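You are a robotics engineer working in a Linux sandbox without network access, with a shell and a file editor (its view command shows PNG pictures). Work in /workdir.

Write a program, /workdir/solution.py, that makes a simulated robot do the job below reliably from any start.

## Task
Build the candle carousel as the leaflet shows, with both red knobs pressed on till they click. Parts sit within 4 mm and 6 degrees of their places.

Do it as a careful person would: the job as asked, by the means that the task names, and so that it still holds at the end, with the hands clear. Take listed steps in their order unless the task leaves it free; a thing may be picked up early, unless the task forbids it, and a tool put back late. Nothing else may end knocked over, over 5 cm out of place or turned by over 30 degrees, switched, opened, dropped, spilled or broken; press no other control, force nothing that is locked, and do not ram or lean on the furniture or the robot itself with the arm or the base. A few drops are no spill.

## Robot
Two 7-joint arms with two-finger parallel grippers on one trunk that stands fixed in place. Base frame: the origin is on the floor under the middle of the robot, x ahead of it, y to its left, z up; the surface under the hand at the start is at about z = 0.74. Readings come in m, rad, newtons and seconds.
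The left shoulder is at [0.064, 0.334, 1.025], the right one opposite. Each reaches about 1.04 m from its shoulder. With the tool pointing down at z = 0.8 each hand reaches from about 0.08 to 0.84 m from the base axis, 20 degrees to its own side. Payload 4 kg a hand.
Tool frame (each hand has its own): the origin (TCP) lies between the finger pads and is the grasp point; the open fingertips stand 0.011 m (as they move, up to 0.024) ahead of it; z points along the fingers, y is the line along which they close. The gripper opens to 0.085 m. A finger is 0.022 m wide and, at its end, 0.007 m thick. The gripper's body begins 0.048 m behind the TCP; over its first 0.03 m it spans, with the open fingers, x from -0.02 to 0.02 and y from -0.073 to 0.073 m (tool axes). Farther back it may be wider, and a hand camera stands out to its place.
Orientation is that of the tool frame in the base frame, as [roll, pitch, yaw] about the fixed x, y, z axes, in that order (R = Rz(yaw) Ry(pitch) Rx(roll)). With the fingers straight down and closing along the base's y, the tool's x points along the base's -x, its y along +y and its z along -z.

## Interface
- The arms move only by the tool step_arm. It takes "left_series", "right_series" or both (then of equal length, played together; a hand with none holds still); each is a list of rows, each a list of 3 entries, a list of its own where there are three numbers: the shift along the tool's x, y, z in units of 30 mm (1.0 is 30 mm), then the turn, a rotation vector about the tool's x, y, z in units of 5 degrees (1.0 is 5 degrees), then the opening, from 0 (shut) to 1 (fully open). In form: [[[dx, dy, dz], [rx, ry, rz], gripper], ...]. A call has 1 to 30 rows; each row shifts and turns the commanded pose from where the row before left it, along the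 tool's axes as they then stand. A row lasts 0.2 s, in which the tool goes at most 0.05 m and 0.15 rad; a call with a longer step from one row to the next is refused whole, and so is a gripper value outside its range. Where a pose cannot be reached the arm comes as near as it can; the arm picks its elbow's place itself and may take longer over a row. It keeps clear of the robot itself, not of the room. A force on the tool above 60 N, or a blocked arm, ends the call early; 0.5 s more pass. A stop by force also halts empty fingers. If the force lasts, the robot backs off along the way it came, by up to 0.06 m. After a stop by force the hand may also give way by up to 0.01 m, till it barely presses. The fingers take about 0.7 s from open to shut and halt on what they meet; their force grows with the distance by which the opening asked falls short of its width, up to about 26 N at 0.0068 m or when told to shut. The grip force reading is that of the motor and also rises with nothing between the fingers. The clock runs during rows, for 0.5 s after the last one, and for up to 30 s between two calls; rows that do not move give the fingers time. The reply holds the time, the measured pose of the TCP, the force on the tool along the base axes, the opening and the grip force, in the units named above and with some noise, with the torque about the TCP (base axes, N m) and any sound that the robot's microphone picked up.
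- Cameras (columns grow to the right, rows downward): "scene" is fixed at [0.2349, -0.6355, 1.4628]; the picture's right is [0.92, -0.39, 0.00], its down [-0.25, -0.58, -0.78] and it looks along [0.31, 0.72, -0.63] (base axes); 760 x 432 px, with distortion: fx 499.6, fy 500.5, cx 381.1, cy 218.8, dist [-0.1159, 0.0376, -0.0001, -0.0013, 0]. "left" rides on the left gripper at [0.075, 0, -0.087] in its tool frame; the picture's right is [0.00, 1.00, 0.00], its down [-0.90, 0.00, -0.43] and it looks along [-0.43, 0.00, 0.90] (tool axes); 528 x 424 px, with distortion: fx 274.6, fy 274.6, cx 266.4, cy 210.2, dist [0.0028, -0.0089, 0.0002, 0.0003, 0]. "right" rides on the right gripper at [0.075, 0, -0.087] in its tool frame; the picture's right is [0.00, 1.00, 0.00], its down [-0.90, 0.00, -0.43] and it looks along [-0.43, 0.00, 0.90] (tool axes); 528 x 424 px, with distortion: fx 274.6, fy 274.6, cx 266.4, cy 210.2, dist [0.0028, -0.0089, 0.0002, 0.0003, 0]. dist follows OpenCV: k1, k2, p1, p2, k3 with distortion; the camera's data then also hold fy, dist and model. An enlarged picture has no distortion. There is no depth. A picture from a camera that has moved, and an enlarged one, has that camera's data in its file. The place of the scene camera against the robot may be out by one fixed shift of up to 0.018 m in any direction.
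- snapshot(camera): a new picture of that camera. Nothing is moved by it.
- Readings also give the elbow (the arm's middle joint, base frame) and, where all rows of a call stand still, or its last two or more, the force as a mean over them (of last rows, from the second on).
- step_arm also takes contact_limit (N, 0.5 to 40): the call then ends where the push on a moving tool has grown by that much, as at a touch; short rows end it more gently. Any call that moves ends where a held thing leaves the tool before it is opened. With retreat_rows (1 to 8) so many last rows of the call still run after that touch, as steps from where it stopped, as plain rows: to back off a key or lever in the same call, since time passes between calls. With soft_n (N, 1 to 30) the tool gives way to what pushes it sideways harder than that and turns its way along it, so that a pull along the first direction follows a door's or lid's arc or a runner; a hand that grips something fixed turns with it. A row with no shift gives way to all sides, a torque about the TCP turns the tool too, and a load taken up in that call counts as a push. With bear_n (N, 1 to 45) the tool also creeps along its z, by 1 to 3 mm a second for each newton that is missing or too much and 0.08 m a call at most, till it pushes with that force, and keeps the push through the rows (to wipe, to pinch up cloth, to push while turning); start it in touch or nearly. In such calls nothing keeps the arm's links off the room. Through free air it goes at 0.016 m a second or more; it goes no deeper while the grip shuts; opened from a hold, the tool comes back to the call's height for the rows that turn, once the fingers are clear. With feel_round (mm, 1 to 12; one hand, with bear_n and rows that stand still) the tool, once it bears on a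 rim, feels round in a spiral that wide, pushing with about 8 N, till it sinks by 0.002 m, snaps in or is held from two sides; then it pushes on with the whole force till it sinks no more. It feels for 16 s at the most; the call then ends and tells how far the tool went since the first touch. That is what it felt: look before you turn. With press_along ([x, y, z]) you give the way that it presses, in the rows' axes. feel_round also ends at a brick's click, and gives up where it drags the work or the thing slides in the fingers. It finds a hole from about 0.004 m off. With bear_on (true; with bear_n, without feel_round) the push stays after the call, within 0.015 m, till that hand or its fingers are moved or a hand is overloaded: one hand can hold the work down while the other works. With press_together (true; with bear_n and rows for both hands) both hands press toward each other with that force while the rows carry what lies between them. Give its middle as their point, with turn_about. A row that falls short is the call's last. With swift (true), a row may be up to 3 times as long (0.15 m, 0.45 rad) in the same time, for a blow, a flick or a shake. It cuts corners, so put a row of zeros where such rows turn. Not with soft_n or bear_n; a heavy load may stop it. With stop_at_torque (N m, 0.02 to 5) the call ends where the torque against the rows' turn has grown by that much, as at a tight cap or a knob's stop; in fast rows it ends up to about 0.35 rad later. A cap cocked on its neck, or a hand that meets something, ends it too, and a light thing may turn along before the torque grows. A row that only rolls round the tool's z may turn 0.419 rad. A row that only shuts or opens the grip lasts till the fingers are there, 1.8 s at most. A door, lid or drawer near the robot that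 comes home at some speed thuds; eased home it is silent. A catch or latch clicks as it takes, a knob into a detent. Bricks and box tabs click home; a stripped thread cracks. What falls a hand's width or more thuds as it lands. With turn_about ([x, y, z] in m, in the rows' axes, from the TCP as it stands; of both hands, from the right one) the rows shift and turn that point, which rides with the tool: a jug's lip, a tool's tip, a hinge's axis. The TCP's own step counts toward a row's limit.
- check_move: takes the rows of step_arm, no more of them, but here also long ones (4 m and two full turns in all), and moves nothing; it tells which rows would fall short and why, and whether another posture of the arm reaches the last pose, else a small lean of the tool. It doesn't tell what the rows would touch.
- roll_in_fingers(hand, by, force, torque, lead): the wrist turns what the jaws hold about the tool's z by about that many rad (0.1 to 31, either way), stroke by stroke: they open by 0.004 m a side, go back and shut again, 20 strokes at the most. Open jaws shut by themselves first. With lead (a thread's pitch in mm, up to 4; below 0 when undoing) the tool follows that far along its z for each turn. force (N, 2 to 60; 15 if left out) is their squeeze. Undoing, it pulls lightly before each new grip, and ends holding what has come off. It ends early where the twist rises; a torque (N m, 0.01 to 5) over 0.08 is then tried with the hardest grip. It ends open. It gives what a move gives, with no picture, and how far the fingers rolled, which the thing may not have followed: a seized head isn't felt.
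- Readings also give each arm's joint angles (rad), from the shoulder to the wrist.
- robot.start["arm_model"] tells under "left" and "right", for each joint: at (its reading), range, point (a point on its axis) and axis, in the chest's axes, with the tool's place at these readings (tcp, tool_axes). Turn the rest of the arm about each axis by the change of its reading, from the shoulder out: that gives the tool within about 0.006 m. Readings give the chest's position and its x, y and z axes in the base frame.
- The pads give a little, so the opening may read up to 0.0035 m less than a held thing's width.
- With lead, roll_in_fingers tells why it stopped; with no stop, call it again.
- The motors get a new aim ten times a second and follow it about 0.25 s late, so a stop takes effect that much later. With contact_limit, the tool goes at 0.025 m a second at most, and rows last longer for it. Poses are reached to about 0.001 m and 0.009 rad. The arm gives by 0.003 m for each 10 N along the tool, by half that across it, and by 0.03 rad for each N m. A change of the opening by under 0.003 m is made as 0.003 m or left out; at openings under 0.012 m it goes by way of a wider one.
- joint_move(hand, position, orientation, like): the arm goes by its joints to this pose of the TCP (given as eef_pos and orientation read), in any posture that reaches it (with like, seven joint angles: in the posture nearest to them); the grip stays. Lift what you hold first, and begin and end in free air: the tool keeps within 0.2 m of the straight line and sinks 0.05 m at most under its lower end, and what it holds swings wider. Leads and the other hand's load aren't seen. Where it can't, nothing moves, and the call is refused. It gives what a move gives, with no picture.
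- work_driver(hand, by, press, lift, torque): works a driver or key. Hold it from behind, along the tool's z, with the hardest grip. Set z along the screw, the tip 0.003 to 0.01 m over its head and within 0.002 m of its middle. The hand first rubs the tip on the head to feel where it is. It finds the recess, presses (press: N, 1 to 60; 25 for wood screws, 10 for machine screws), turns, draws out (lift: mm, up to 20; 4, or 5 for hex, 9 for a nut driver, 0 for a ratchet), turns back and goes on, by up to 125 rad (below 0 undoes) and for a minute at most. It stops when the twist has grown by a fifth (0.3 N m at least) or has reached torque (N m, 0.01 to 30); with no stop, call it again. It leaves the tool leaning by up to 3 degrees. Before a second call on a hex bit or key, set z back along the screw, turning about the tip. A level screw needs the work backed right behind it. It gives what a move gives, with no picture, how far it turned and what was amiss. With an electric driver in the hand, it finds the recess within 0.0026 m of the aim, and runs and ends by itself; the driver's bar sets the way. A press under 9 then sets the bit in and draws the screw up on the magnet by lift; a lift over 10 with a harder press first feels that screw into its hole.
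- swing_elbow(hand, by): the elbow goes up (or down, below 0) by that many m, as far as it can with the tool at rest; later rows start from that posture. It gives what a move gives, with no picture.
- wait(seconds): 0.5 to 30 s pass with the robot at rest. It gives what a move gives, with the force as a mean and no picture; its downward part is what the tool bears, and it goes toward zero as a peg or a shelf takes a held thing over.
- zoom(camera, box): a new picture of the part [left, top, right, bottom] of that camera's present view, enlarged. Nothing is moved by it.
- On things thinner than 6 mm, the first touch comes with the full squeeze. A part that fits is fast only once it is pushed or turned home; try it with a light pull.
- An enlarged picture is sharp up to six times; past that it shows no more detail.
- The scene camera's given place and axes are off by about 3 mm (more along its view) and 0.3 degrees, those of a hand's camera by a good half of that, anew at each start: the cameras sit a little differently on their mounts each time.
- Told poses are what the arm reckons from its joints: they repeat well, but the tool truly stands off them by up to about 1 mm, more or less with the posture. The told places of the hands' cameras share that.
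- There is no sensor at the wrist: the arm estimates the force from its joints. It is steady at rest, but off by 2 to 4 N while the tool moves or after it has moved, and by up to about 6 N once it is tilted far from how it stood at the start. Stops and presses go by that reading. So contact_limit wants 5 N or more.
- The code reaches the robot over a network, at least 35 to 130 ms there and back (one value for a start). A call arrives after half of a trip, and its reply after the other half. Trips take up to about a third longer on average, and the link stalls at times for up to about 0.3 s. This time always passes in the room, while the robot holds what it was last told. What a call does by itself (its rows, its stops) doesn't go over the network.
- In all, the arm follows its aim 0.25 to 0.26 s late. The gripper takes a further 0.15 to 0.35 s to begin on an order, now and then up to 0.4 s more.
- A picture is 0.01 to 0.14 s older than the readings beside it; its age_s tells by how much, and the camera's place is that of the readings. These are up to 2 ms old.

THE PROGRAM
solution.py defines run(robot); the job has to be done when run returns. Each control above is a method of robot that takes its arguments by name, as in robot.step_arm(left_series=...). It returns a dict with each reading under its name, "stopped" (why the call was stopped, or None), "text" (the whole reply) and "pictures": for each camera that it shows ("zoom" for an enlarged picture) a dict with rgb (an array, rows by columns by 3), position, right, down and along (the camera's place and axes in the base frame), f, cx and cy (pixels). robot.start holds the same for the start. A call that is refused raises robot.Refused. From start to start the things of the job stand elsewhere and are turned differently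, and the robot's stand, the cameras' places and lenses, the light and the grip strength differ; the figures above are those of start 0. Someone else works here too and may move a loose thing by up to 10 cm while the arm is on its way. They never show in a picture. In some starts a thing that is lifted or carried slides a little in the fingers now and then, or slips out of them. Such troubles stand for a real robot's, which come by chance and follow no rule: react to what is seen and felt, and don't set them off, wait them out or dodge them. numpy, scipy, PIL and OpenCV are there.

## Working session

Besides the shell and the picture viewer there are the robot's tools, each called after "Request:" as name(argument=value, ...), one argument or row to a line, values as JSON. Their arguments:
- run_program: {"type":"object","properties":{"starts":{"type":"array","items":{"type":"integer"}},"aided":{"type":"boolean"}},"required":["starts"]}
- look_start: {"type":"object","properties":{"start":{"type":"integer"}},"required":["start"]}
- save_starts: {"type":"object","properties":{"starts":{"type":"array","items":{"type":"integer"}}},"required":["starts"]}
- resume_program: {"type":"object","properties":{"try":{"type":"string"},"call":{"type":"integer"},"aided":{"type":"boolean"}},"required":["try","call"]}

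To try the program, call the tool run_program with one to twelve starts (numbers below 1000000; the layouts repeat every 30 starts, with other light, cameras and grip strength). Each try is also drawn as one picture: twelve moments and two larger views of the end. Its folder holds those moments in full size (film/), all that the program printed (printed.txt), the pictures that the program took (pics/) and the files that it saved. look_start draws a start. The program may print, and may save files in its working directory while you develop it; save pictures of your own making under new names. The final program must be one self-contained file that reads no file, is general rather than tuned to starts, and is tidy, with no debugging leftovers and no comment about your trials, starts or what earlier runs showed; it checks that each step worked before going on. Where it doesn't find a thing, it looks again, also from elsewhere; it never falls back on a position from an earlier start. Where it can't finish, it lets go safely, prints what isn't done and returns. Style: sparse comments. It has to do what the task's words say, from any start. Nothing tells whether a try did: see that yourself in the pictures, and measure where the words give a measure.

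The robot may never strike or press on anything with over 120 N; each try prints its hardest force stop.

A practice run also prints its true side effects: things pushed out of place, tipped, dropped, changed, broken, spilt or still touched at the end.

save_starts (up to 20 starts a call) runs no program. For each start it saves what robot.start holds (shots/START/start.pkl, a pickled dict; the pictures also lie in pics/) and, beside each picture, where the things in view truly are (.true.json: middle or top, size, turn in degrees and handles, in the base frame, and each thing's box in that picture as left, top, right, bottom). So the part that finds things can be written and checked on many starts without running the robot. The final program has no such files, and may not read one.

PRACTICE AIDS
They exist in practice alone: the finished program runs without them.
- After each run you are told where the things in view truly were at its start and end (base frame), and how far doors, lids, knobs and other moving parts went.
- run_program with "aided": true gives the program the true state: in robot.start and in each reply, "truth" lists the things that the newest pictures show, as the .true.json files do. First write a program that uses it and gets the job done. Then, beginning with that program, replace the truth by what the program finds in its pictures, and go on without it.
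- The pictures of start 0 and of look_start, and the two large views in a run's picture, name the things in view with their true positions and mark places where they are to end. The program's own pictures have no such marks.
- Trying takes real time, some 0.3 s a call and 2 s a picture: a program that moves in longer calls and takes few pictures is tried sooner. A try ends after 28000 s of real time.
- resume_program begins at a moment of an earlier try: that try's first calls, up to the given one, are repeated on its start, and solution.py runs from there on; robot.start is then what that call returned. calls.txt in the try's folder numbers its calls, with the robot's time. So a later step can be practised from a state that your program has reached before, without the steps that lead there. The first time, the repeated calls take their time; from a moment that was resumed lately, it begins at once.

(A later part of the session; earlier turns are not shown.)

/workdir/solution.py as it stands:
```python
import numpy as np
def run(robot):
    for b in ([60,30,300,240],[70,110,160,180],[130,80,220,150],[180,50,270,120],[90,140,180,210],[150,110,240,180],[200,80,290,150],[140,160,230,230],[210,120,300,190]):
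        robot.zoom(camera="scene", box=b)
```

Request:
run_program(
  starts=[2],
)

```text
start 2: the program ran to its end; ended at 1 s after 9 calls; force stops 0; side effects: none; picture: runs/003_start2/film.png
truly, at the start (base frame, m): carousel base middle [0.636, 0.14, 0.753], turned -90.0 degrees; carousel turntable middle [0.512, -0.109, 0.827], turned 104.0 degrees; turned fir tree middle [0.436, 0.154, 0.771], turned -88.0 degrees; turned snowman middle [0.482, -0.278, 0.769], turned 98.0 degrees; carousel pillar middle [0.633, -0.163, 0.825], turned -67.0 degrees; carousel pillar middle [0.657, -0.219, 0.825], turned -67.0 degrees; carousel bridge middle [0.505, 0.355, 0.745], turned -119.0 degrees; carousel fan middle [0.632, 0.575, 0.765], turned -90.0 degrees; carousel tealight middle [0.479, 0.063, 0.748], turned -24.0 degrees; carousel tealight middle [0.432, 0.212, 0.748], turned -62.0 degrees; ball knob middle [0.423, -0.039, 0.751], turned 169.0 degrees; ball knob middle [0.631, -0.29, 0.751], turned -87.0 degrees; spindle block middle [0.621, -0.136, 0.751], turned -67.0 degrees; box leaflet middle [0.861, -0.08, 0.873], turned 90.0 degrees; carousel leaflet middle [0.879, 0.38, 0.873], turned -90.0 degrees
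truly, at the end (base frame, m): carousel base middle [0.636, 0.14, 0.753], turned -90.0 degrees; carousel turntable middle [0.512, -0.109, 0.827], turned 104.0 degrees; turned fir tree middle [0.436, 0.154, 0.771], turned -88.0 degrees; turned snowman middle [0.482, -0.278, 0.769], turned 98.0 degrees; carousel pillar middle [0.633, -0.163, 0.825], turned -67.0 degrees; carousel pillar middle [0.657, -0.219, 0.825], turned -67.0 degrees; carousel bridge middle [0.505, 0.355, 0.745], turned -119.0 degrees; carousel fan middle [0.632, 0.575, 0.765], turned -90.0 degrees; carousel tealight middle [0.479, 0.063, 0.748], turned -24.0 degrees; carousel tealight middle [0.432, 0.212, 0.748], turned -62.0 degrees; ball knob middle [0.423, -0.039, 0.751], turned 169.0 degrees; ball knob middle [0.631, -0.29, 0.751], turned -87.0 degrees; spindle block middle [0.621, -0.136, 0.751], turned -67.0 degrees; box leaflet middle [0.861, -0.08, 0.873], turned 90.0 degrees; carousel leaflet middle [0.879, 0.38, 0.873], turned -90.0 degrees
```

```bash
cd /workdir; cat > mont.py <<'E'
import sys,cv2,numpy as np
out=sys.argv[1]; cols=int(sys.argv[2]); w=int(sys.argv[3]); fs=sys.argv[4:]
ims=[]
for f in fs:
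    im=cv2.imread(f); h=int(im.shape[0]*w/im.shape[1]); im=cv2.resize(im,(w,h),interpolation=cv2.INTER_AREA if w<im.shape[1] else cv2.INTER_CUBIC)
    cv2.putText(im,f.split('/')[-1][:-4],(3,14),0,0.45,(0,255,255),1); ims.append(im)
H=max(i.shape[0] for i in ims)
ims=[np.pad(i,((0,H-i.shape[0]),(0,0),(0,0))) for i in ims]
while len(ims)%cols: ims.append(ims[0]*0)
cv2.imwrite(out,np.vstack([np.hstack(ims[i:i+cols]) for i in range(0,len(ims),cols)]))
E
python3 mont.py pics/a.png 2 760 runs/003_start2/pics/00[2-7]_zoom.png
```

```text
(no output)
```

View /workdir/pics/a.png

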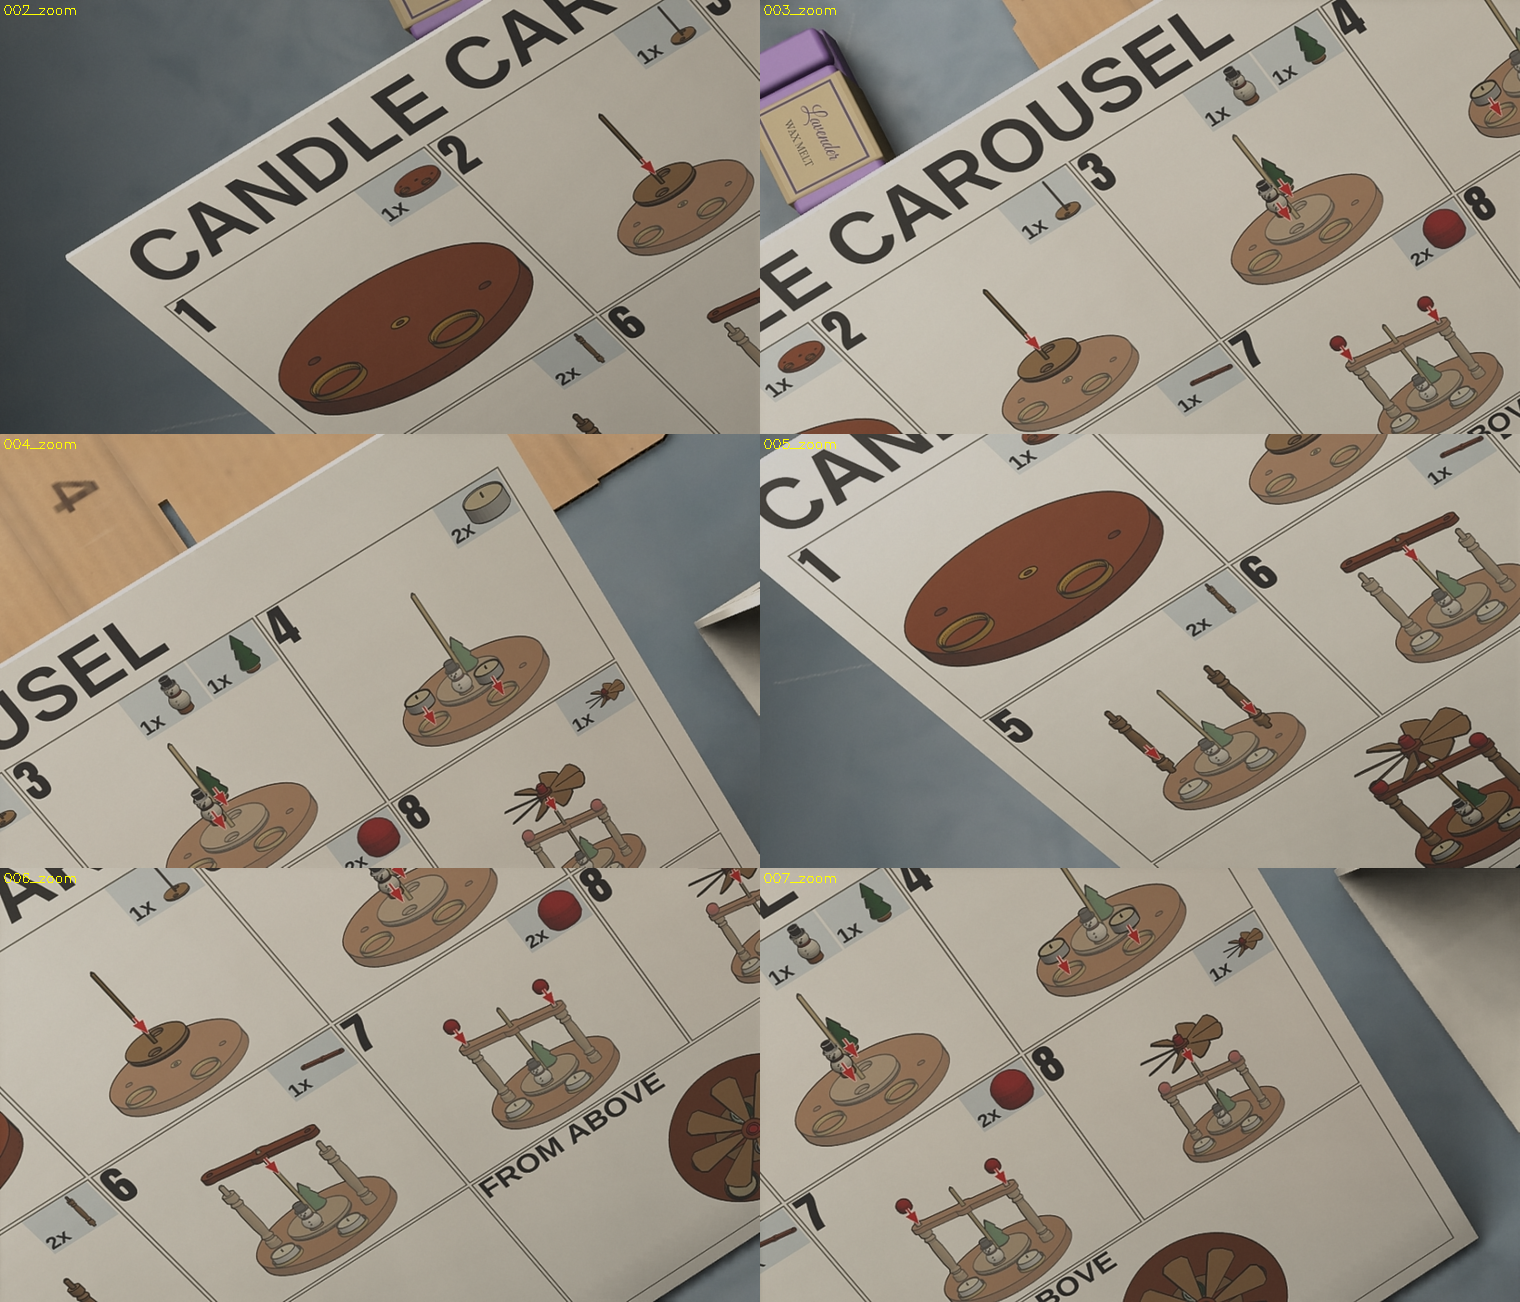

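```bash
cd /workdir; mkdir -p dev; cat > dev/lib0.py <<'E'
import time
import numpy as np
import cv2
from scipy.spatial.transform import Rotation as Rot

def down(yaw=0.0, tilt=0.0):
    """yaw: heading in which the hand camera looks; tilt: lean of the fingers toward that heading."""
    R0 = np.array([[-1.0, 0, 0], [0, 1, 0], [0, 0, -1]])
    return Rot.from_euler("z", yaw).as_matrix() @ Rot.from_euler("y", -tilt).as_matrix() @ R0

class Rig:
    def __init__(s, robot):
        s.robot = robot; s.last = robot.start; s.grip = {"left": 1.0, "right": 1.0}
    def pose(s, h):
        return np.array(s.last[h + "_eef_pos"]), Rot.from_euler("xyz", s.last[h + "_orientation"]).as_matrix()
    def rows(s, h, p, R, step=0.04, turn=0.12):
        p0, R0 = s.pose(h)
        w = Rot.from_matrix(R0.T @ R).as_rotvec()
        n = max(1, int(np.ceil(max(np.linalg.norm(p - p0) / step, np.linalg.norm(w) / turn))))
        out = []
        for i in range(n):
            Ri = R0 @ Rot.from_rotvec(w * i / n).as_matrix()
            out.append([(Ri.T @ (p - p0) / n / 0.03).tolist(), (np.degrees(w) / n / 5).tolist(), s.grip[h]])
        return out
    def play(s, h, rows, **kw):
        for i in range(0, len(rows), 30):
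            t = time.time()
            s.last = s.robot.step_arm(**{h + "_series": rows[i:i + 30]}, **kw)
            s.dt = time.time() - t
            if s.last["stopped"]:
                print("stopped:", s.last["stopped"]); break
        return s.last
    def go(s, h, p, R=None, step=0.04, turn=0.12, **kw):
        p = np.array(p, float)
        if R is None: R = s.pose(h)[1]
        r = s.play(h, s.rows(h, p, R, step, turn), **kw)
        q, Q = s.pose(h)
        print(h, "go", p.round(4), "err mm", ((q - p) * 1000).round(1), "deg", np.degrees(Rot.from_matrix(Q @ R.T).as_rotvec()).round(2), "q", r[h + "_joint angles"], "F", r[h + "_force"], "t", r["clock"], "real %.1f" % s.dt)
        return r
    def jaws(s, h, width):
        s.grip[h] = float(np.clip(width / 0.085, 0, 1))
        r = s.play(h, [[[0, 0, 0], [0, 0, 0], s.grip[h]]])
        print("jaws", width, r[h + "_width"], r[h + "_grasp_force"], "t", r["clock"])
        return r
    def aim(s, h, target, dist, yaw, tilt):
        R = down(yaw, tilt)
        cam = np.array(target) - dist * (R @ np.array([-0.43, 0, 0.903]))
        return cam - R @ np.array([0.075, 0, -0.087]), R
    def zoom_at(s, h, P, half):
        p, R = s.pose(h)
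        c = R.T @ (np.array(P) - p) - np.array([0.075, 0, -0.087])
        v = np.array([c[1], c @ [-0.903, 0, -0.43], c @ [-0.43, 0, 0.903]])
        u = 274.6 * v[:2] / v[2] + [264, 212]
        r = 274.6 * half / v[2]
        b = [max(0, u[0] - r * 1.245), max(0, u[1] - r), min(528, u[0] + r * 1.245), min(424, u[1] + r)]
        t = time.time()
        out = s.robot.zoom(camera=h, box=[int(x) for x in b])
        print("zoom", out["text"], "real %.1f" % (time.time() - t))
        return out
E
cat > dev/t1.py <<'E'
def run(robot):
    g = Rig(robot)
    T = {}
    for t in robot.start["truth"]: T.setdefault(t["name"], []).append(np.array(t["centre"]))
    r = g.go("left", [0.55, 0.32, 1.05], down())
    print(r["text"]); print(r.keys(), list(r["pictures"]))
    r = g.go("left", [0.55, 0.32, 1.05], down())
    g.go("left", *g.aim("left", [0.87, 0.32, 0.87], 0.33, 0, 0.6))
    for dy in (0.1, -0.1):
        for dz in (0.07, 0, -0.07):
            g.zoom_at("left", [0.865 + dz * 0.55, 0.323 + dy, 0.87 + dz], 0.07)
    g.go("left", *g.aim("left", T["carousel base"][0], 0.30, 0, -0.445))
    g.zoom_at("left", T["carousel base"][0], 0.115)
    g.go("left", *g.aim("left", T["carousel fan"][0], 0.25, 0, -0.445))
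    g.zoom_at("left", T["carousel fan"][0], 0.09)
    g.go("left", *g.aim("left", T["carousel bridge"][0], 0.25, 0, -0.445))
    g.zoom_at("left", T["carousel bridge"][0], 0.095)
    g.go("left", [0.45, 0.32, 1.0], down())
    g.go("left", *g.aim("left", T["carousel fan"][0], 0.3, 0, 0.8))
    g.zoom_at("left", T["carousel fan"][0], 0.05)
    g.go("right", *g.aim("right", [0.686, -0.2, 0.83], 0.4, 0, 0.9))
    g.zoom_at("right", [0.686, -0.2, 0.84], 0.105)
    g.zoom_at("right", [0.686, -0.211, 0.885], 0.04)
    g.zoom_at("right", [0.686, -0.211, 0.78], 0.04)
    g.zoom_at("right", [0.686, -0.121, 0.91], 0.04)
    g.zoom_at("right", [0.686, -0.121, 0.78], 0.05)
E
cat dev/lib0.py dev/t1.py > solution.py
```

```text
(no output)
```

Request:
run_program(
  starts=[3],
  aided=true,
)

```text
start 3: the program ran to its end; ended at 21 s after 24 calls; force stops 0; side effects: none; picture: runs/004_start3/film.png
truly, at the start (base frame, m): carousel base middle [0.622, 0.106, 0.753], turned -86.0 degrees; carousel turntable middle [0.684, -0.121, 0.842], turned -59.0 degrees; turned fir tree middle [0.44, -0.063, 0.771], turned 11.0 degrees; turned snowman middle [0.538, -0.258, 0.769], turned -62.0 degrees; carousel pillar middle [0.686, -0.211, 0.825], turned -89.0 degrees; carousel pillar middle [0.688, -0.271, 0.825], turned -89.0 degrees; carousel bridge middle [0.495, 0.262, 0.745], turned -177.0 degrees; carousel fan middle [0.681, 0.336, 0.765], turned -180.0 degrees; carousel tealight middle [0.536, 0.338, 0.748], turned 95.0 degrees; carousel tealight middle [0.479, -0.152, 0.748], turned -165.0 degrees; ball knob middle [0.539, -0.089, 0.751], turned -39.0 degrees; ball knob middle [0.455, -0.232, 0.751], turned 124.0 degrees; spindle block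 middle [0.686, -0.181, 0.751], turned -89.0 degrees; carousel leaflet middle [0.887, 0.323, 0.873], turned -89.0 degrees
truly, at the end (base frame, m): carousel base middle [0.622, 0.106, 0.753], turned -86.0 degrees; carousel turntable middle [0.684, -0.121, 0.842], turned -59.0 degrees; turned fir tree middle [0.44, -0.063, 0.771], turned 11.0 degrees; turned snowman middle [0.538, -0.258, 0.769], turned -62.0 degrees; carousel pillar middle [0.686, -0.211, 0.825], turned -89.0 degrees; carousel pillar middle [0.688, -0.271, 0.825], turned -89.0 degrees; carousel bridge middle [0.495, 0.262, 0.745], turned -177.0 degrees; carousel fan middle [0.681, 0.336, 0.765], turned -180.0 degrees; carousel tealight middle [0.536, 0.338, 0.748], turned 95.0 degrees; carousel tealight middle [0.479, -0.152, 0.748], turned -165.0 degrees; ball knob middle [0.539, -0.089, 0.751], turned -39.0 degrees; ball knob middle [0.455, -0.232, 0.751], turned 124.0 degrees; spindle block middle [0.686, -0.181, 0.751], turned -89.0 degrees; carousel leaflet middle [0.887, 0.323, 0.873], turned -89.0 degrees
s', 'left_elbow', 'right_eef_pos', 'right_orientation', 'right_force', 'right_torque', 'right_width', 'right_grasp_force', 'right_joint angles', 'right_elbow', "left joints allow a turn about the tool's z of", 'chest position', 'chest axes', 'truth', 'pictures']) []
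left go [0.55 0.32 1.05] err mm [-0.6 -0.1  0.9] deg [-0.02 -0.    0.09] q [-0.391, 0.532, -0.721, 1.26, 0.344, 1.471, 2.847] F [-0.9, 0.1, -1.7] t 2.1 real 0.5
left go [0.6957 0.32   1.0064] err mm [ 0.2 -0.5  0.2] deg [ 0.17  0.17 -0.26] q [-0.372, 0.522, -0.604, 1.576, 0.623, 0.59, 2.637] F [-2.1, -1.3, 0.6] t 4.0 real 1.1
zoom 3.56 times; it has an f, cx and cy of its own real 0.4
zoom 3.59 times; it has an f, cx and cy of its own real 0.3
zoom 3.61 times; it has an f, cx and cy of its own real 0.3
zoom 3.56 times; it has an f, cx and cy of its own real 0.3
zoom 3.59 times; it has an f, cx and cy of its own real 0.3
zoom 3.61 times; it has an f, cx and cy of its own real 0.3
left go [0.6524 0.106  0.9422] err mm [ 8.4 42.5 12.6] deg [  0.22 -12.32   0.14] q [0.236, 1.213, -0.559, 0.127, 0.464, 2.04, 2.808] F [0.9, 1.4, 0.6] t 6.9 real 1.8
zoom 2.01 times; it has an f, cx and cy of its own real 0.5
left go [0.7114 0.336  0.9042] err mm [ -48.7 -180.9   48.7] deg [ -0.08 -11.97   0.12] q [0.237, 1.213, -0.276, 0.108, 0.194, 2.051, 2.845] F [0.3, -0.4, 0.4] t 8.2 real 0.8
zoom 2.56 times; it has an f, cx and cy of its own real 0.3
left go [0.5254 0.262  0.8842] err mm [-0.5  1.1  0.1] deg [-0.08 -0.29  0.07] q [-0.038, 0.881, -0.314, 1.157, 0.147, 1.566, 2.89] F [1.2, -0.6, 1.5] t 10.2 real 1.1
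zoom 2.03 times; it has an f, cx and cy of its own real 0.3
left go [0.45 0.32 1.  ] err mm [ 1.  -0.6  0.5] deg [ 0.09  0.29 -0.32] q [-0.276, 0.274, -0.387, 1.712, 0.113, 1.182, 3.004] F [0.0, -1.8, 0.1] t 11.7 real 0.8
left go [0.5115 0.336  0.8544] err mm [0.1 0.3 0.5] deg [ 0.14  0.06 -0.06] q [-0.85, 1.262, -1.48, 2.531, 2.269, 1.417, 1.299] F [-2.3, -0.2, -1.8] t 17.3 real 3.0
zoom 4.62 times; it has an f, cx and cy of its own real 0.5
right go [ 0.4109 -0.2     0.9245] err mm [ 2.4  5.  18.7] deg [-0.02  7.16 -0.05] q [-0.009, 0.199, -0.881, 2.527, 1.742, 0.7, 0.759] F [2.1, 0.8, 1.5] t 20.7 real 2.0
zoom 2.95 times; it has an f, cx and cy of its own real 0.4
zoom 7.43 times; it has an f, cx and cy of its own real 0.3
zoom 8.12 times; it has an f, cx and cy of its own real 0.3
zoom 7.24 times; it has an f, cx and cy of its own real 0.2
zoom 6.52 times; it has an f, cx and cy of its own real 0.3
```

```bash
cd /workdir; head -30 runs/004_start3/printed.txt | cut -c1-300; ls runs/004_start3/pics | grep png | tr '\n' ' '; python3 mont.py pics/a.png 3 528 $(ls runs/004_start3/pics/*zoom.png | head -6)
```

```text
left go [0.55 0.32 1.05] err mm [ 0.2  0.5 -0.7] deg [-0.21  0.06  0.09] q [-0.394, 0.536, -0.721, 1.258, 0.342, 1.47, 2.85] F [-0.8, 0.6, -0.5] t 1.4 real 0.9
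clock: 1.4
left_eef_pos: [0.5502, 0.3205, 1.0493]
left_orientation: [-3.138, -0.001, -3.14]
left_force: [-0.8, 0.6, -0.5]
left_torque: [0.02, -0.22, -0.07]
left_width: 0.0853
left_grasp_force: 0.0
left_joint angles: [-0.394, 0.536, -0.721, 1.258, 0.342, 1.47, 2.85]
left_elbow: [0.2529, 0.4181, 1.3889]
right_eef_pos: [0.4289, -0.1668, 1.0641]
right_orientation: [-3.141, 0.002, -3.141]
right_force: [-0.1, 0.4, -0.4]
right_torque: [-0.05, -0.03, -0.03]
right_width: 0.0853
right_grasp_force: 0.0
right_joint angles: [-0.152, 0.314, -0.775, 1.52, 0.222, 1.396, 2.506]
right_elbow: [0.1829, -0.3559, 1.4261]
left joints allow a turn about the tool's z of: [0.698, -6.283]
chest position: [-0.0002, 0.0002, 1.0248]
chest axes: [[1.0, 0.0, 0.0], [0.0, 1.0, 0.0], [0.0, 0.0, 1.0]]
dict_keys(['stopped', 'text', 'clock', 'left_eef_pos', 'left_orientation', 'left_force', 'left_torque', 'left_width', 'left_grasp_force', 'left_joint angles', 'left_elbow', 'right_eef_pos', 'right_orientation', 'right_force', 'right_torque', 'right_width', 'right_grasp_force', 'right_joint angles', 
left go [0.55 0.32 1.05] err mm [-0.6 -0.1  0.9] deg [-0.02 -0.    0.09] q [-0.391, 0.532, -0.721, 1.26, 0.344, 1.471, 2.847] F [-0.9, 0.1, -1.7] t 2.1 real 0.5
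left go [0.6957 0.32   1.0064] err mm [ 0.2 -0.5  0.2] deg [ 0.17  0.17 -0.26] q [-0.372, 0.522, -0.604, 1.576, 0.623, 0.59, 2.637] F [-2.1, -1.3, 0.6] t 4.0 real 1.1
zoom 3.56 times; it has an f, cx and cy of its own real 0.4
zoom 3.59 times; it has an f, cx and cy of its own real 0.3
zoom 3.61 times; it has an f, cx and cy of its own real 0.3
zoom 3.56 times; it has an f, cx and cy of its own real 0.3
zoom 3.59 times; it has an f, cx and cy of its own real 0.3
zoom 3.61 times; it has an f, cx and cy of its own real 0.3
000_left.png 000_right.png 000_scene.png 004_zoom.png 005_zoom.png 006_zoom.png 007_zoom.png 008_zoom.png 009_zoom.png 012_zoom.png 014_zoom.png 016_zoom.png 020_zoom.png 022_zoom.png 023_zoom.png 024_zoom.png 025_zoom.png 026_zoom.png 
```

View /workdir/pics/a.png

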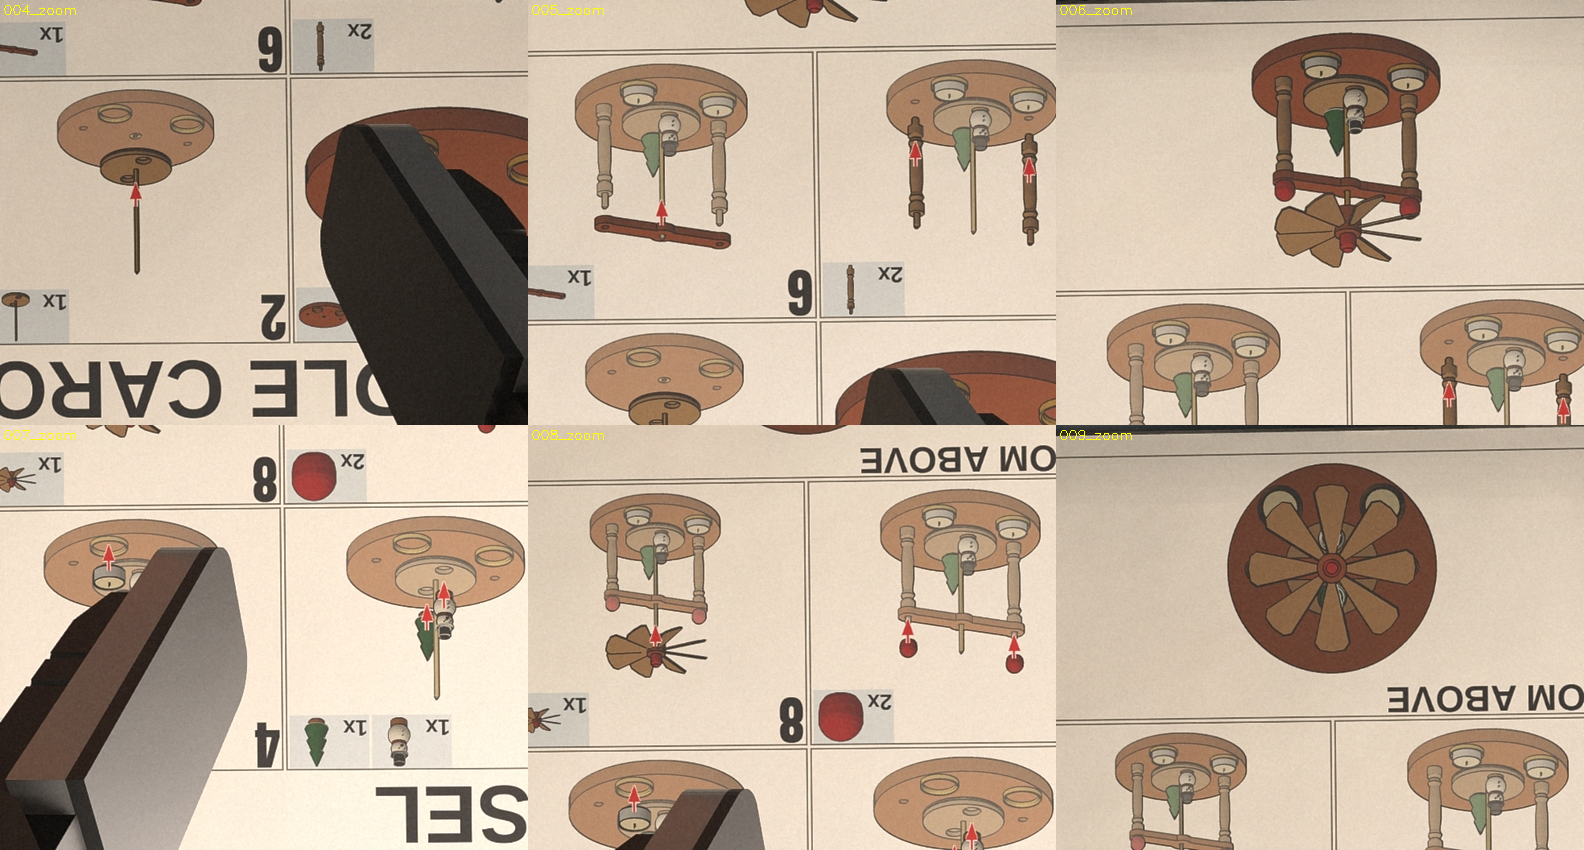

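```bash
cd /workdir; python3 mont.py pics/a.png 3 528 $(ls runs/004_start3/pics/*zoom.png | tail -9)
```

```text
(no output)
```

View /workdir/pics/a.png

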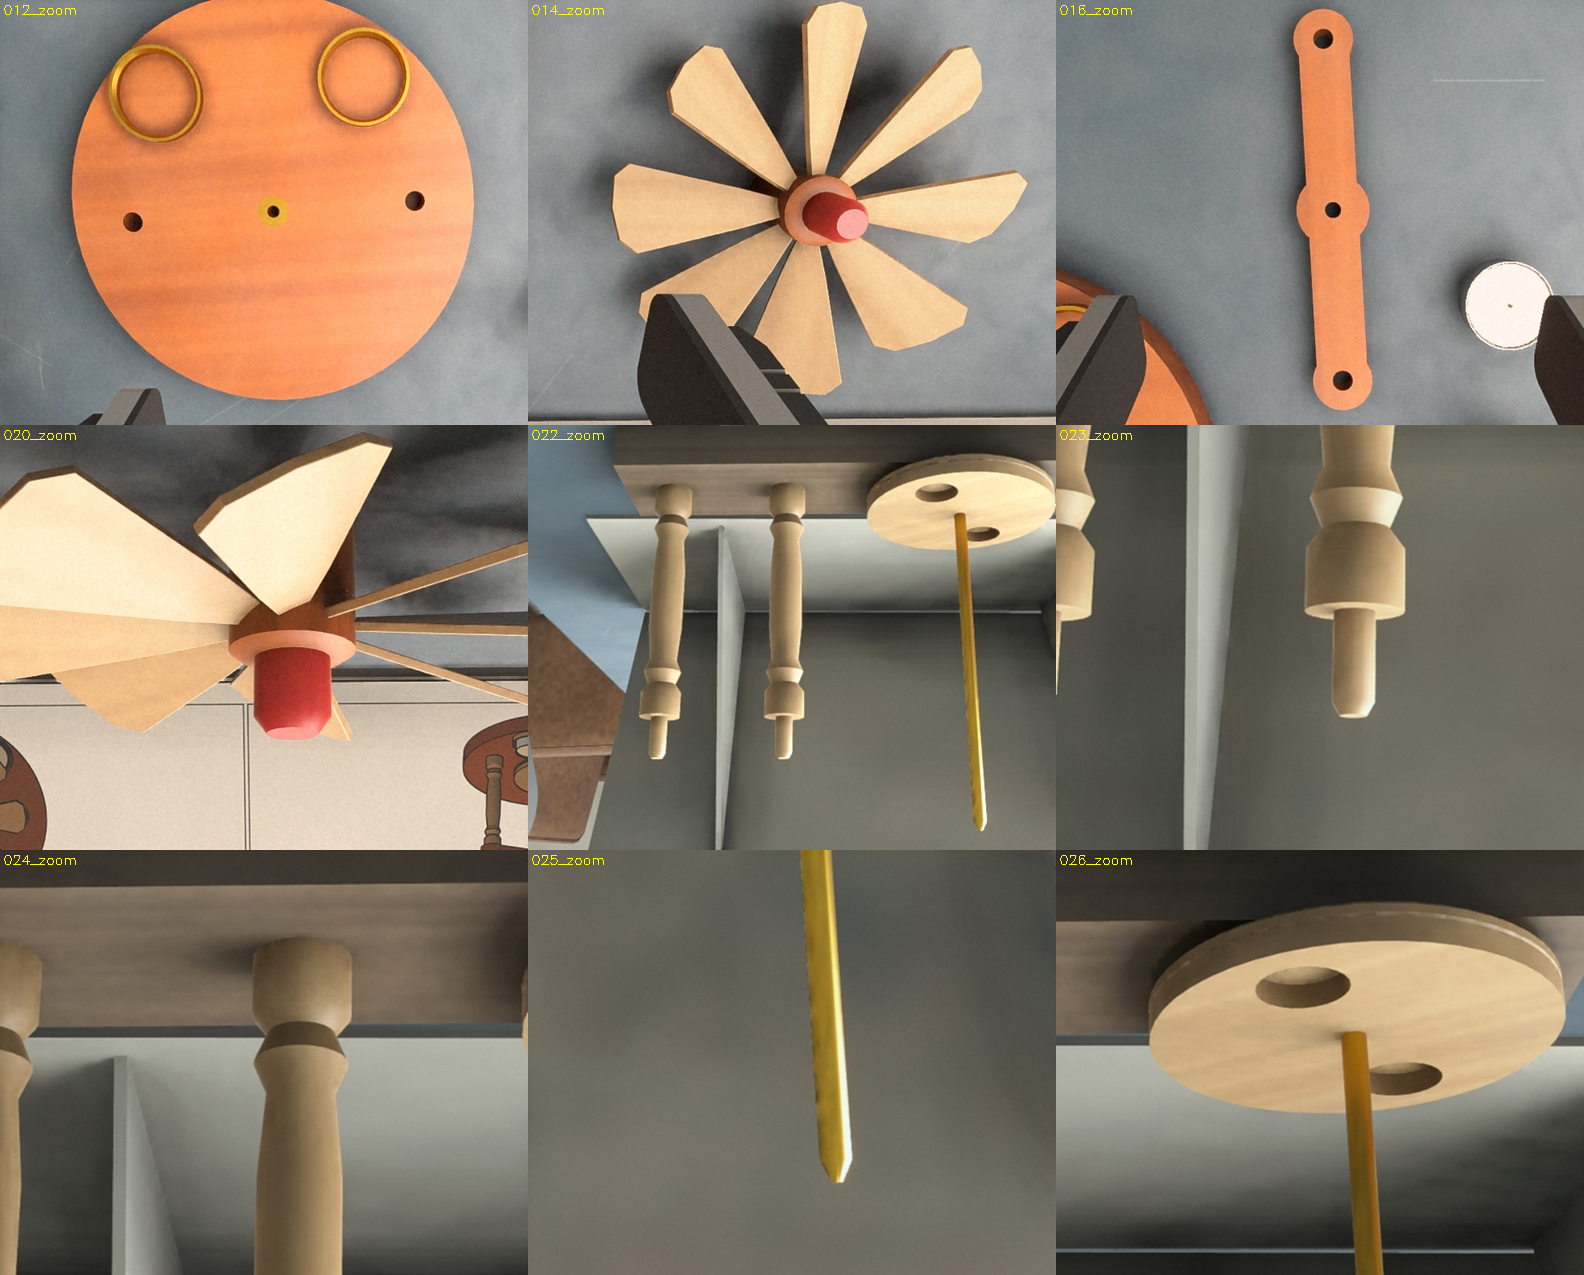

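```bash
cd /workdir; cat > dev/k0.py <<'E'
import pickle,numpy as np
from scipy.spatial.transform import Rotation as Rot
np.set_printoptions(precision=3,suppress=True,linewidth=150)
for s in (0,5):
  st=pickle.load(open(f'shots/{s}/start.pkl','rb'))
  for h in('left','right'):
    m=st['arm_model'][h]
    R=np.eye(3);t=np.zeros(3);P=[];A=[]
    for a,p,q in zip(m['axis'],m['point'],m['at']):
        a=np.array(a);p=np.array(p);P.append(R@p+t);A.append(R@a)
        Q=Rot.from_rotvec(-q*a/np.linalg.norm(a)).as_matrix()
        t=R@(p-Q@p)+t;R=R@Q
    if s==0: print(h);print(np.hstack([P,A]))
    print(R@m['tcp']+t);print((R@np.array(m['tool_axes']).T).ravel())
for s in range(20):
  st=pickle.load(open(f'shots/{s}/start.pkl','rb'))
  print(s,st['left_joint angles'],st['right_joint angles'],[ (round(st['pictures'][h]['f']),st['pictures'][h]['rgb'].shape[:2]) for h in('left','right')])
print({k:v for k,v in st['pictures']['left'].items() if k!='rgb'})
E
python3 dev/k0.py
```

```text
left
[[ 0.06   0.33  -0.128  0.     0.    -1.   ]
 [ 0.06   0.335  0.     0.     1.     0.   ]
 [ 0.06   0.342  0.21  -0.     0.     1.   ]
 [ 0.06   0.335  0.421 -0.     1.    -0.   ]
 [ 0.06   0.329  0.629 -0.     0.     1.   ]
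 [ 0.06   0.329  0.735 -0.     1.    -0.   ]
 [ 0.06   0.329  0.903 -0.     0.     1.   ]]
[0.06  0.329 1.045]
[-1.  0. -0. -0. -1.  0. -0.  0.  1.]
right
[[ 0.06  -0.33  -0.128  0.     0.     1.   ]
 [ 0.06  -0.335  0.     0.     1.     0.   ]
 [ 0.06  -0.342  0.21   0.     0.    -1.   ]
 [ 0.06  -0.335  0.421  0.     1.    -0.   ]
 [ 0.06  -0.329  0.629  0.    -0.    -1.   ]
 [ 0.06  -0.329  0.735  0.     1.    -0.   ]
 [ 0.06  -0.329  0.903  0.     0.    -1.   ]]
[ 0.06  -0.329  1.045]
[-1. -0. -0.  0. -1. -0. -0. -0.  1.]
[0.06  0.329 1.045]
[-1.  0. -0. -0. -1. -0. -0. -0.  1.]
[ 0.06  -0.329  1.045]
[-1.  0. -0.  0. -1.  0. -0.  0.  1.]
0 [0.761, 0.419, 1.173, 1.459, -0.384, 1.515, -2.74] [0.639, 0.271, -0.122, 1.447, 0.033, 1.426, 2.379] [(275, (424, 528)), (275, (424, 528))]
1 [-0.089, 0.506, -0.602, 1.499, 0.297, 1.227, 2.587] [-0.857, 0.599, -1.538, 1.548, 0.597, 1.569, 2.466] [(275, (424, 528)), (275, (424, 528))]
2 [0.606, 0.494, 1.22, 1.602, -0.469, 1.377, -2.477] [0.138, 0.576, -0.532, 1.213, 0.283, 1.424, 2.503] [(275, (424, 528)), (275, (424, 528))]
3 [-0.195, 0.494, -0.737, 1.468, 0.335, 1.309, 2.573] [-0.152, 0.314, -0.775, 1.52, 0.222, 1.396, 2.506] [(275, (424, 528)), (275, (424, 528))]
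4 [0.646, 0.538, 1.258, 1.576, -0.518, 1.405, -2.482] [0.061, 0.602, -0.627, 1.314, 0.349, 1.333, 2.459] [(275, (424, 528)), (275, (424, 528))]
5 [0.122, 0.332, -0.52, 1.391, 0.164, 1.461, 2.506] [-0.827, 0.611, -1.524, 1.553, 0.609, 1.555, 2.445] [(275, (424, 528)), (275, (424, 528))]
6 [-0.199, 0.421, -0.606, 1.557, 0.248, 1.239, 2.695] [-0.56, 0.581, -1.258, 1.484, 0.553, 1.475, 2.438] [(275, (424, 528)), (275, (424, 528))]
7 [-0.012, 0.548, -0.654, 1.319, 0.33, 1.381, 2.51] [-0.422, 0.508, -1.04, 1.433, 0.436, 1.447, 2.525] [(275, (424, 528)), (275, (424, 528))]
8 [0.096, 0.695, 0.88, 1.204, -0.52, 1.464, -2.428] [0.084, 0.606, -0.616, 1.283, 0.342, 1.356, 2.456] [(275, (424, 528)), (275, (424, 528))]
9 [0.061, 0.586, -0.621, 1.285, 0.335, 1.374, 2.473] [-0.764, 0.571, -1.33, 1.468, 0.555, 1.529, 2.594] [(275, (424, 528)), (275, (424, 528))]
10 [-0.049, 0.52, -0.681, 1.292, 0.325, 1.44, 2.534] [-0.284, 0.543, -0.925, 1.438, 0.435, 1.375, 2.487] [(275, (424, 528)), (275, (424, 528))]
11 [-0.342, 0.529, -0.909, 1.543, 0.428, 1.283, 2.517] [-0.627, 0.639, -1.379, 1.527, 0.628, 1.491, 2.375] [(275, (424, 528)), (275, (424, 528))]
12 [-0.136, 0.396, -0.571, 1.395, 0.213, 1.412, 2.709] [-0.047, 0.326, -0.679, 1.497, 0.208, 1.388, 2.496] [(275, (424, 528)), (275, (424, 528))]
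13 [-0.325, 0.22, -0.482, 1.52, 0.101, 1.428, 2.976] [0.194, 0.642, -0.555, 1.189, 0.326, 1.398, 2.429] [(275, (424, 528)), (275, (424, 528))]
14 [-0.014, 0.309, -0.628, 1.468, 0.182, 1.424, 2.522] [-0.574, 0.674, -1.016, 1.417, 0.572, 1.363, 2.684] [(275, (424, 528)), (275, (424, 528))]
15 [-0.684, 0.504, -1.218, 1.593, 0.48, 1.382, 2.555] [-0.049, 0.576, -0.712, 1.363, 0.372, 1.337, 2.473] [(275, (424, 528)), (275, (424, 528))]
16 [-0.485, 0.771, -1.264, 1.398, 0.731, 1.485, 2.396] [0.007, 0.36, -0.66, 1.506, 0.225, 1.351, 2.459] [(275, (424, 528)), (275, (424, 528))]
17 [-0.271, 0.63, -1.098, 1.321, 0.553, 1.51, 2.367] [-0.641, 0.571, -1.346, 1.461, 0.557, 1.543, 2.459] [(275, (424, 528)), (275, (424, 528))]
18 [-0.169, 0.459, -0.609, 1.567, 0.276, 1.201, 2.651] [-0.628, 0.578, -1.34, 1.463, 0.562, 1.534, 2.449] [(275, (424, 528)), (275, (424, 528))]
19 [-0.279, 0.475, -0.827, 1.44, 0.351, 1.377, 2.583] [0.058, 0.328, -0.592, 1.386, 0.182, 1.484, 2.499] [(275, (424, 528)), (275, (424, 528))]
{'position': array([0.423, 0.22 , 1.121]), 'right': array([0.002, 1.   , 0.   ]), 'down': array([ 0.903, -0.002,  0.43 ]), 'along': array([ 0.43 , -0.   , -0.903]), 'f': 274.6, 'cx': 266.4, 'cy': 210.2, 'fy': 274.6, 'dist': array([ 0.003, -0.009,  0.   ,  0.   ,  0.   ]), 'model': 'radial', 'age_s': 0.032}
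```

```bash
cd /workdir; cat > dev/t2.py <<'E'
def run(robot):
    g = Rig(robot)
    T = {}
    for t in robot.start["truth"]: T.setdefault(t["name"], []).append(np.array(t["centre"]))
    H = np.radians(64.5)
    S = np.array([0.52, -0.08, 0.98])
    Rr = down(-0.0)
    g.go("right", S, Rr)
    g.go("left", [0.5, 0.3, 1.05], down(-0.8, 0.3))
    g.go("left", *g.aim("left", S + [0, 0, 0.08], 0.42, -np.pi / 2, H))
    for yaw, w in ((0, 0.085), (-np.pi / 2, 0.085), (-np.pi / 2, 0.04), (-np.pi / 2, 0.02), (-np.pi / 2, 0.0)):
        g.go("right", S, down(yaw)); g.jaws("right", w)
        if w == 0.085: g.zoom_at("left", S + [0, 0, 0.11], 0.16)
        g.zoom_at("left", S + [0, 0, 0.04], 0.07)
        robot.snapshot(camera="right")
    g.go("right", S, Rr)
    for name, i, zg, w in (("turned snowman", 0, 0.785, 0.05), ("turned fir tree", 0, 0.785, 0.05), ("ball knob", 0, 0.765, 0.05), ("carousel tealight", 1, 0.765, 0.06), ("carousel pillar", 0, 0.875, 0.04), ("carousel turntable", 0, 0.91, 0.04)):
        c = T[name][i]
        g.jaws("right", w)
        g.go("right", [c[0], c[1], 0.98], Rr)
        g.go("right", [c[0], c[1], zg + 0.03], Rr)
        g.go("right", [c[0], c[1], zg], Rr, contact_limit=8)
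        g.jaws("right", 0.0)
        g.go("right", [c[0], c[1], zg + 0.03], Rr, step=0.01)
        g.go("right", [c[0], c[1], 1.0], Rr)
        foot = {"carousel pillar": 0.749, "carousel turntable": 0.749}.get(name, 0.74)
        F = np.array([0.52, -0.08, 0.9])
        g.go("right", F + [0, 0, zg - foot], Rr)
        big = zg > 0.8
        for dz, half in (((0.09, 0.11), (0.02, 0.045), (0.12, 0.05)) if big else ((0.025, 0.04),)):
            g.go("left", *g.aim("left", F + [0, 0, dz], 0.3 if half > 0.1 else 0.24, -np.pi / 2, H))
            g.zoom_at("left", F + [0, 0, dz], half)
        if not big:
            g.go("right", F + [0, 0, zg - foot], down(-np.pi / 2))
            g.zoom_at("left", F + [0, 0, dz], half)
            g.go("right", F + [0, 0, zg - foot], Rot.from_euler("x", 0.9).as_matrix() @ down(-np.pi / 2))
            g.zoom_at("left", F + [0, 0.02, dz], half)
        g.go("right", [c[0], c[1], 1.0], Rr)
        g.go("right", [c[0], c[1], zg + 0.03], Rr)
        g.go("right", [c[0], c[1], zg], Rr, contact_limit=8)
        g.jaws("right", w)
        g.go("right", [c[0], c[1], 0.98], Rr)
E
cat dev/lib0.py dev/t2.py > solution.py
```

```text
(no output)
```

Request:
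run_program(
  starts=[3],
  aided=true,
)

```text
start 3: the program ran to its end; ended at 178 s after 140 calls; force stops 0; side effects: none; picture: runs/005_start3/film.png
truly, at the start (base frame, m): carousel base middle [0.622, 0.106, 0.753], turned -86.0 degrees; carousel turntable middle [0.684, -0.121, 0.842], turned -59.0 degrees; turned fir tree middle [0.44, -0.063, 0.771], turned 11.0 degrees; turned snowman middle [0.538, -0.258, 0.769], turned -62.0 degrees; carousel pillar middle [0.686, -0.211, 0.825], turned -89.0 degrees; carousel pillar middle [0.688, -0.271, 0.825], turned -89.0 degrees; carousel bridge middle [0.495, 0.262, 0.745], turned -177.0 degrees; carousel fan middle [0.681, 0.336, 0.765], turned -180.0 degrees; carousel tealight middle [0.536, 0.338, 0.748], turned 95.0 degrees; carousel tealight middle [0.479, -0.152, 0.748], turned -165.0 degrees; ball knob middle [0.539, -0.089, 0.751], turned -39.0 degrees; ball knob middle [0.455, -0.232, 0.751], turned 124.0 degrees; spindle block middle [0.686, -0.181, 0.751], turned -89.0 degrees; carousel leaflet middle [0.887, 0.323, 0.873], turned -89.0 degrees
truly, at the end (base frame, m): carousel base middle [0.622, 0.106, 0.753], turned -86.0 degrees; carousel turntable middle [0.683, -0.121, 0.842], turned -58.0 degrees; turned fir tree middle [0.441, -0.064, 0.771], turned 12.0 degrees; turned snowman middle [0.538, -0.257, 0.769], turned -63.0 degrees; carousel pillar middle [0.686, -0.212, 0.825], turned -88.0 degrees; carousel pillar middle [0.688, -0.271, 0.825], turned -88.0 degrees; carousel bridge middle [0.495, 0.262, 0.745], turned -177.0 degrees; carousel fan middle [0.681, 0.336, 0.765], turned -180.0 degrees; carousel tealight middle [0.536, 0.338, 0.748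], turned 95.0 degrees; carousel tealight middle [0.479, -0.153, 0.748], turned -168.0 degrees; ball knob middle [0.539, -0.09, 0.751], turned -45.0 degrees; ball knob middle [0.455, -0.232, 0.751], turned 124.0 degrees; spindle block middle [0.685, -0.182, 0.751], turned -88.0 degrees; box leaflet middle [0.861, -0.13, 0.873], turned 90.0 degrees
truly, parts that move: brown pizza box right lid wing turns from 90 (shut) to 0 (open) degrees: 0 at the start, 0 to 0 on the way, 0 at the end
] F [1.4, -1.3, -1.8] t 158.6 real 1.0
jaws 0.04 0.0401 0.1 t 159.3
right go [ 0.684 -0.121  0.98 ] err mm [ 0.4 -0.6 -0.2] deg [ 0.03  0.11 -0.09] q [0.136, 1.073, -0.965, 0.506, 0.824, 1.749, 2.587] F [-0.4, -0.6, -0.4] t 160.4 real 0.7
right go [ 0.684 -0.121  0.94 ] err mm [-0.2  0.6  0.2] deg [0.09 0.11 0.03] q [0.093, 1.091, -0.963, 0.641, 0.815, 1.639, 2.534] F [-1.0, -0.8, -0.7] t 161.9 real 0.9
right go [ 0.684 -0.121  0.91 ] err mm [0.3 0.  0.3] deg [-0.32 -0.23 -0.02] q [0.073, 1.108, -0.949, 0.719, 0.82, 1.564, 2.503] F [0.9, 0.3, -0.2] t 163.7 real 1.0
jaws 0.0 0.0061 34.1 t 165.8
right go [ 0.684 -0.121  0.94 ] err mm [ 0.5 -0.4 -0.2] deg [-0.21  0.   -0.03] q [0.096, 1.087, -0.948, 0.641, 0.808, 1.637, 2.538] F [-0.3, 0.3, -1.1] t 166.9 real 1.5
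right go [ 0.684 -0.121  1.   ] err mm [-0.1 -0.2 -0.6] deg [-0.21  0.11 -0.03] q [0.173, 1.063, -0.925, 0.426, 0.801, 1.801, 2.623] F [-0.4, 0.2, -1.7] t 167.8 real 1.0
right go [ 0.52  -0.08   1.061] err mm [-0.5 -0.9  0.2] deg [ 0.09  0.23 -0.02] q [0.014, 0.73, -1.098, 1.086, 0.634, 1.649, 2.217] F [1.0, -0.7, -1.6] t 169.5 real 1.7
left go [0.52   0.1092 1.0204] err mm [-16.3  68.2   8.7] deg [12.63  7.42 13.48] q [-0.305, 1.841, -2.929, 1.82, 1.513, 2.044, 3.06] F [-1.2, -1.1, 1.7] t 170.3 real 0.7
zoom 2.57 times; it has an f, cx and cy of its own real 0.4
left go [0.52   0.0492 0.9504] err mm [-16.7 125.   75.7] deg [12.25  7.79 13.02] q [-0.29, 1.854, -2.943, 1.82, 1.52, 2.053, 3.063] F [-0.3, -1.7, -0.9] t 171.1 real 0.9
zoom 6.51 times; it has an f, cx and cy of its own real 0.4
left go [0.52   0.0492 1.0504] err mm [-17.7 113.8 -21.2] deg [11.61  7.11 12.44] q [-0.258, 1.855, -2.958, 1.831, 1.538, 2.054, 3.061] F [-1.1, -1.6, 0.6] t 171.8 real 0.7
zoom 5.33 times; it has an f, cx and cy of its own real 0.4
right go [ 0.684 -0.121  1.   ] err mm [0.6 1.  0.3] deg [ 0.09  0.11 -0.02] q [0.173, 1.072, -0.96, 0.41, 0.831, 1.812, 2.623] F [0.2, 0.3, 0.0] t 173.5 real 1.5
right go [ 0.684 -0.121  0.94 ] err mm [-0.2 -0.9 -0.2] deg [ 0.09  0.11 -0.02] q [0.091, 1.087, -0.958, 0.648, 0.812, 1.634, 2.532] F [2.3, -0.2, -0.1] t 174.4 real 1.1
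right go [ 0.684 -0.121  0.91 ] err mm [0.  0.5 0.3] deg [-0.02  0.11 -0.02] q [0.075, 1.11, -0.948, 0.71, 0.813, 1.569, 2.508] F [0.2, -0.7, -0.3] t 176.1 real 1.9
jaws 0.04 0.0401 0.0 t 177.3
right go [ 0.684 -0.121  0.98 ] err mm [-0.9  1.   0.2] deg [ 0.04 -0.52  0.26] q [0.124, 1.066, -0.988, 0.543, 0.84, 1.73, 2.571] F [1.2, -0.9, -0.3] t 178.4 real 0.6
```

```bash
cd /workdir; grep -E "jaws|stopped" runs/005_start3/printed.txt | cut -c1-100 | tr '\n' ';'; ls runs/005_start3/pics/*zoom.png | wc -l; python3 mont.py pics/a.png 6 264 $(ls runs/005_start3/pics/*zoom.png)
```

```text
jaws 0.085 0.0853 0.0 t 8.5;jaws 0.085 0.0853 0.0 t 12.7;jaws 0.04 0.0405 0.1 t 14.9;jaws 0.02 0.0204 0.0 t 16.9;jaws 0.0 0.0 26.8 t 18.9;jaws 0.05 0.05 0.0 t 23.6;jaws 0.0 0.0245 35.6 t 29.8;jaws 0.05 0.05 0.0 t 50.9;jaws 0.05 0.05 0.1 t 53.3;jaws 0.0 0.0231 35.5 t 59.8;jaws 0.05 0.0503 0.1 t 78.7;jaws 0.05 0.0503 0.0 t 81.0;jaws 0.0 0.0218 35.8 t 87.0;jaws 0.05 0.05 0.0 t 106.0;jaws 0.06 0.0598 0.0 t 110.4;jaws 0.0 0.0371 35.3 t 116.7;jaws 0.06 0.0609 0.1 t 136.0;jaws 0.04 0.0408 0.0 t 139.0;jaws 0.0 0.0184 35.8 t 144.9;jaws 0.04 0.0401 0.1 t 157.4;jaws 0.04 0.0401 0.1 t 159.3;jaws 0.0 0.0061 34.1 t 165.8;jaws 0.04 0.0401 0.0 t 177.3;25
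```

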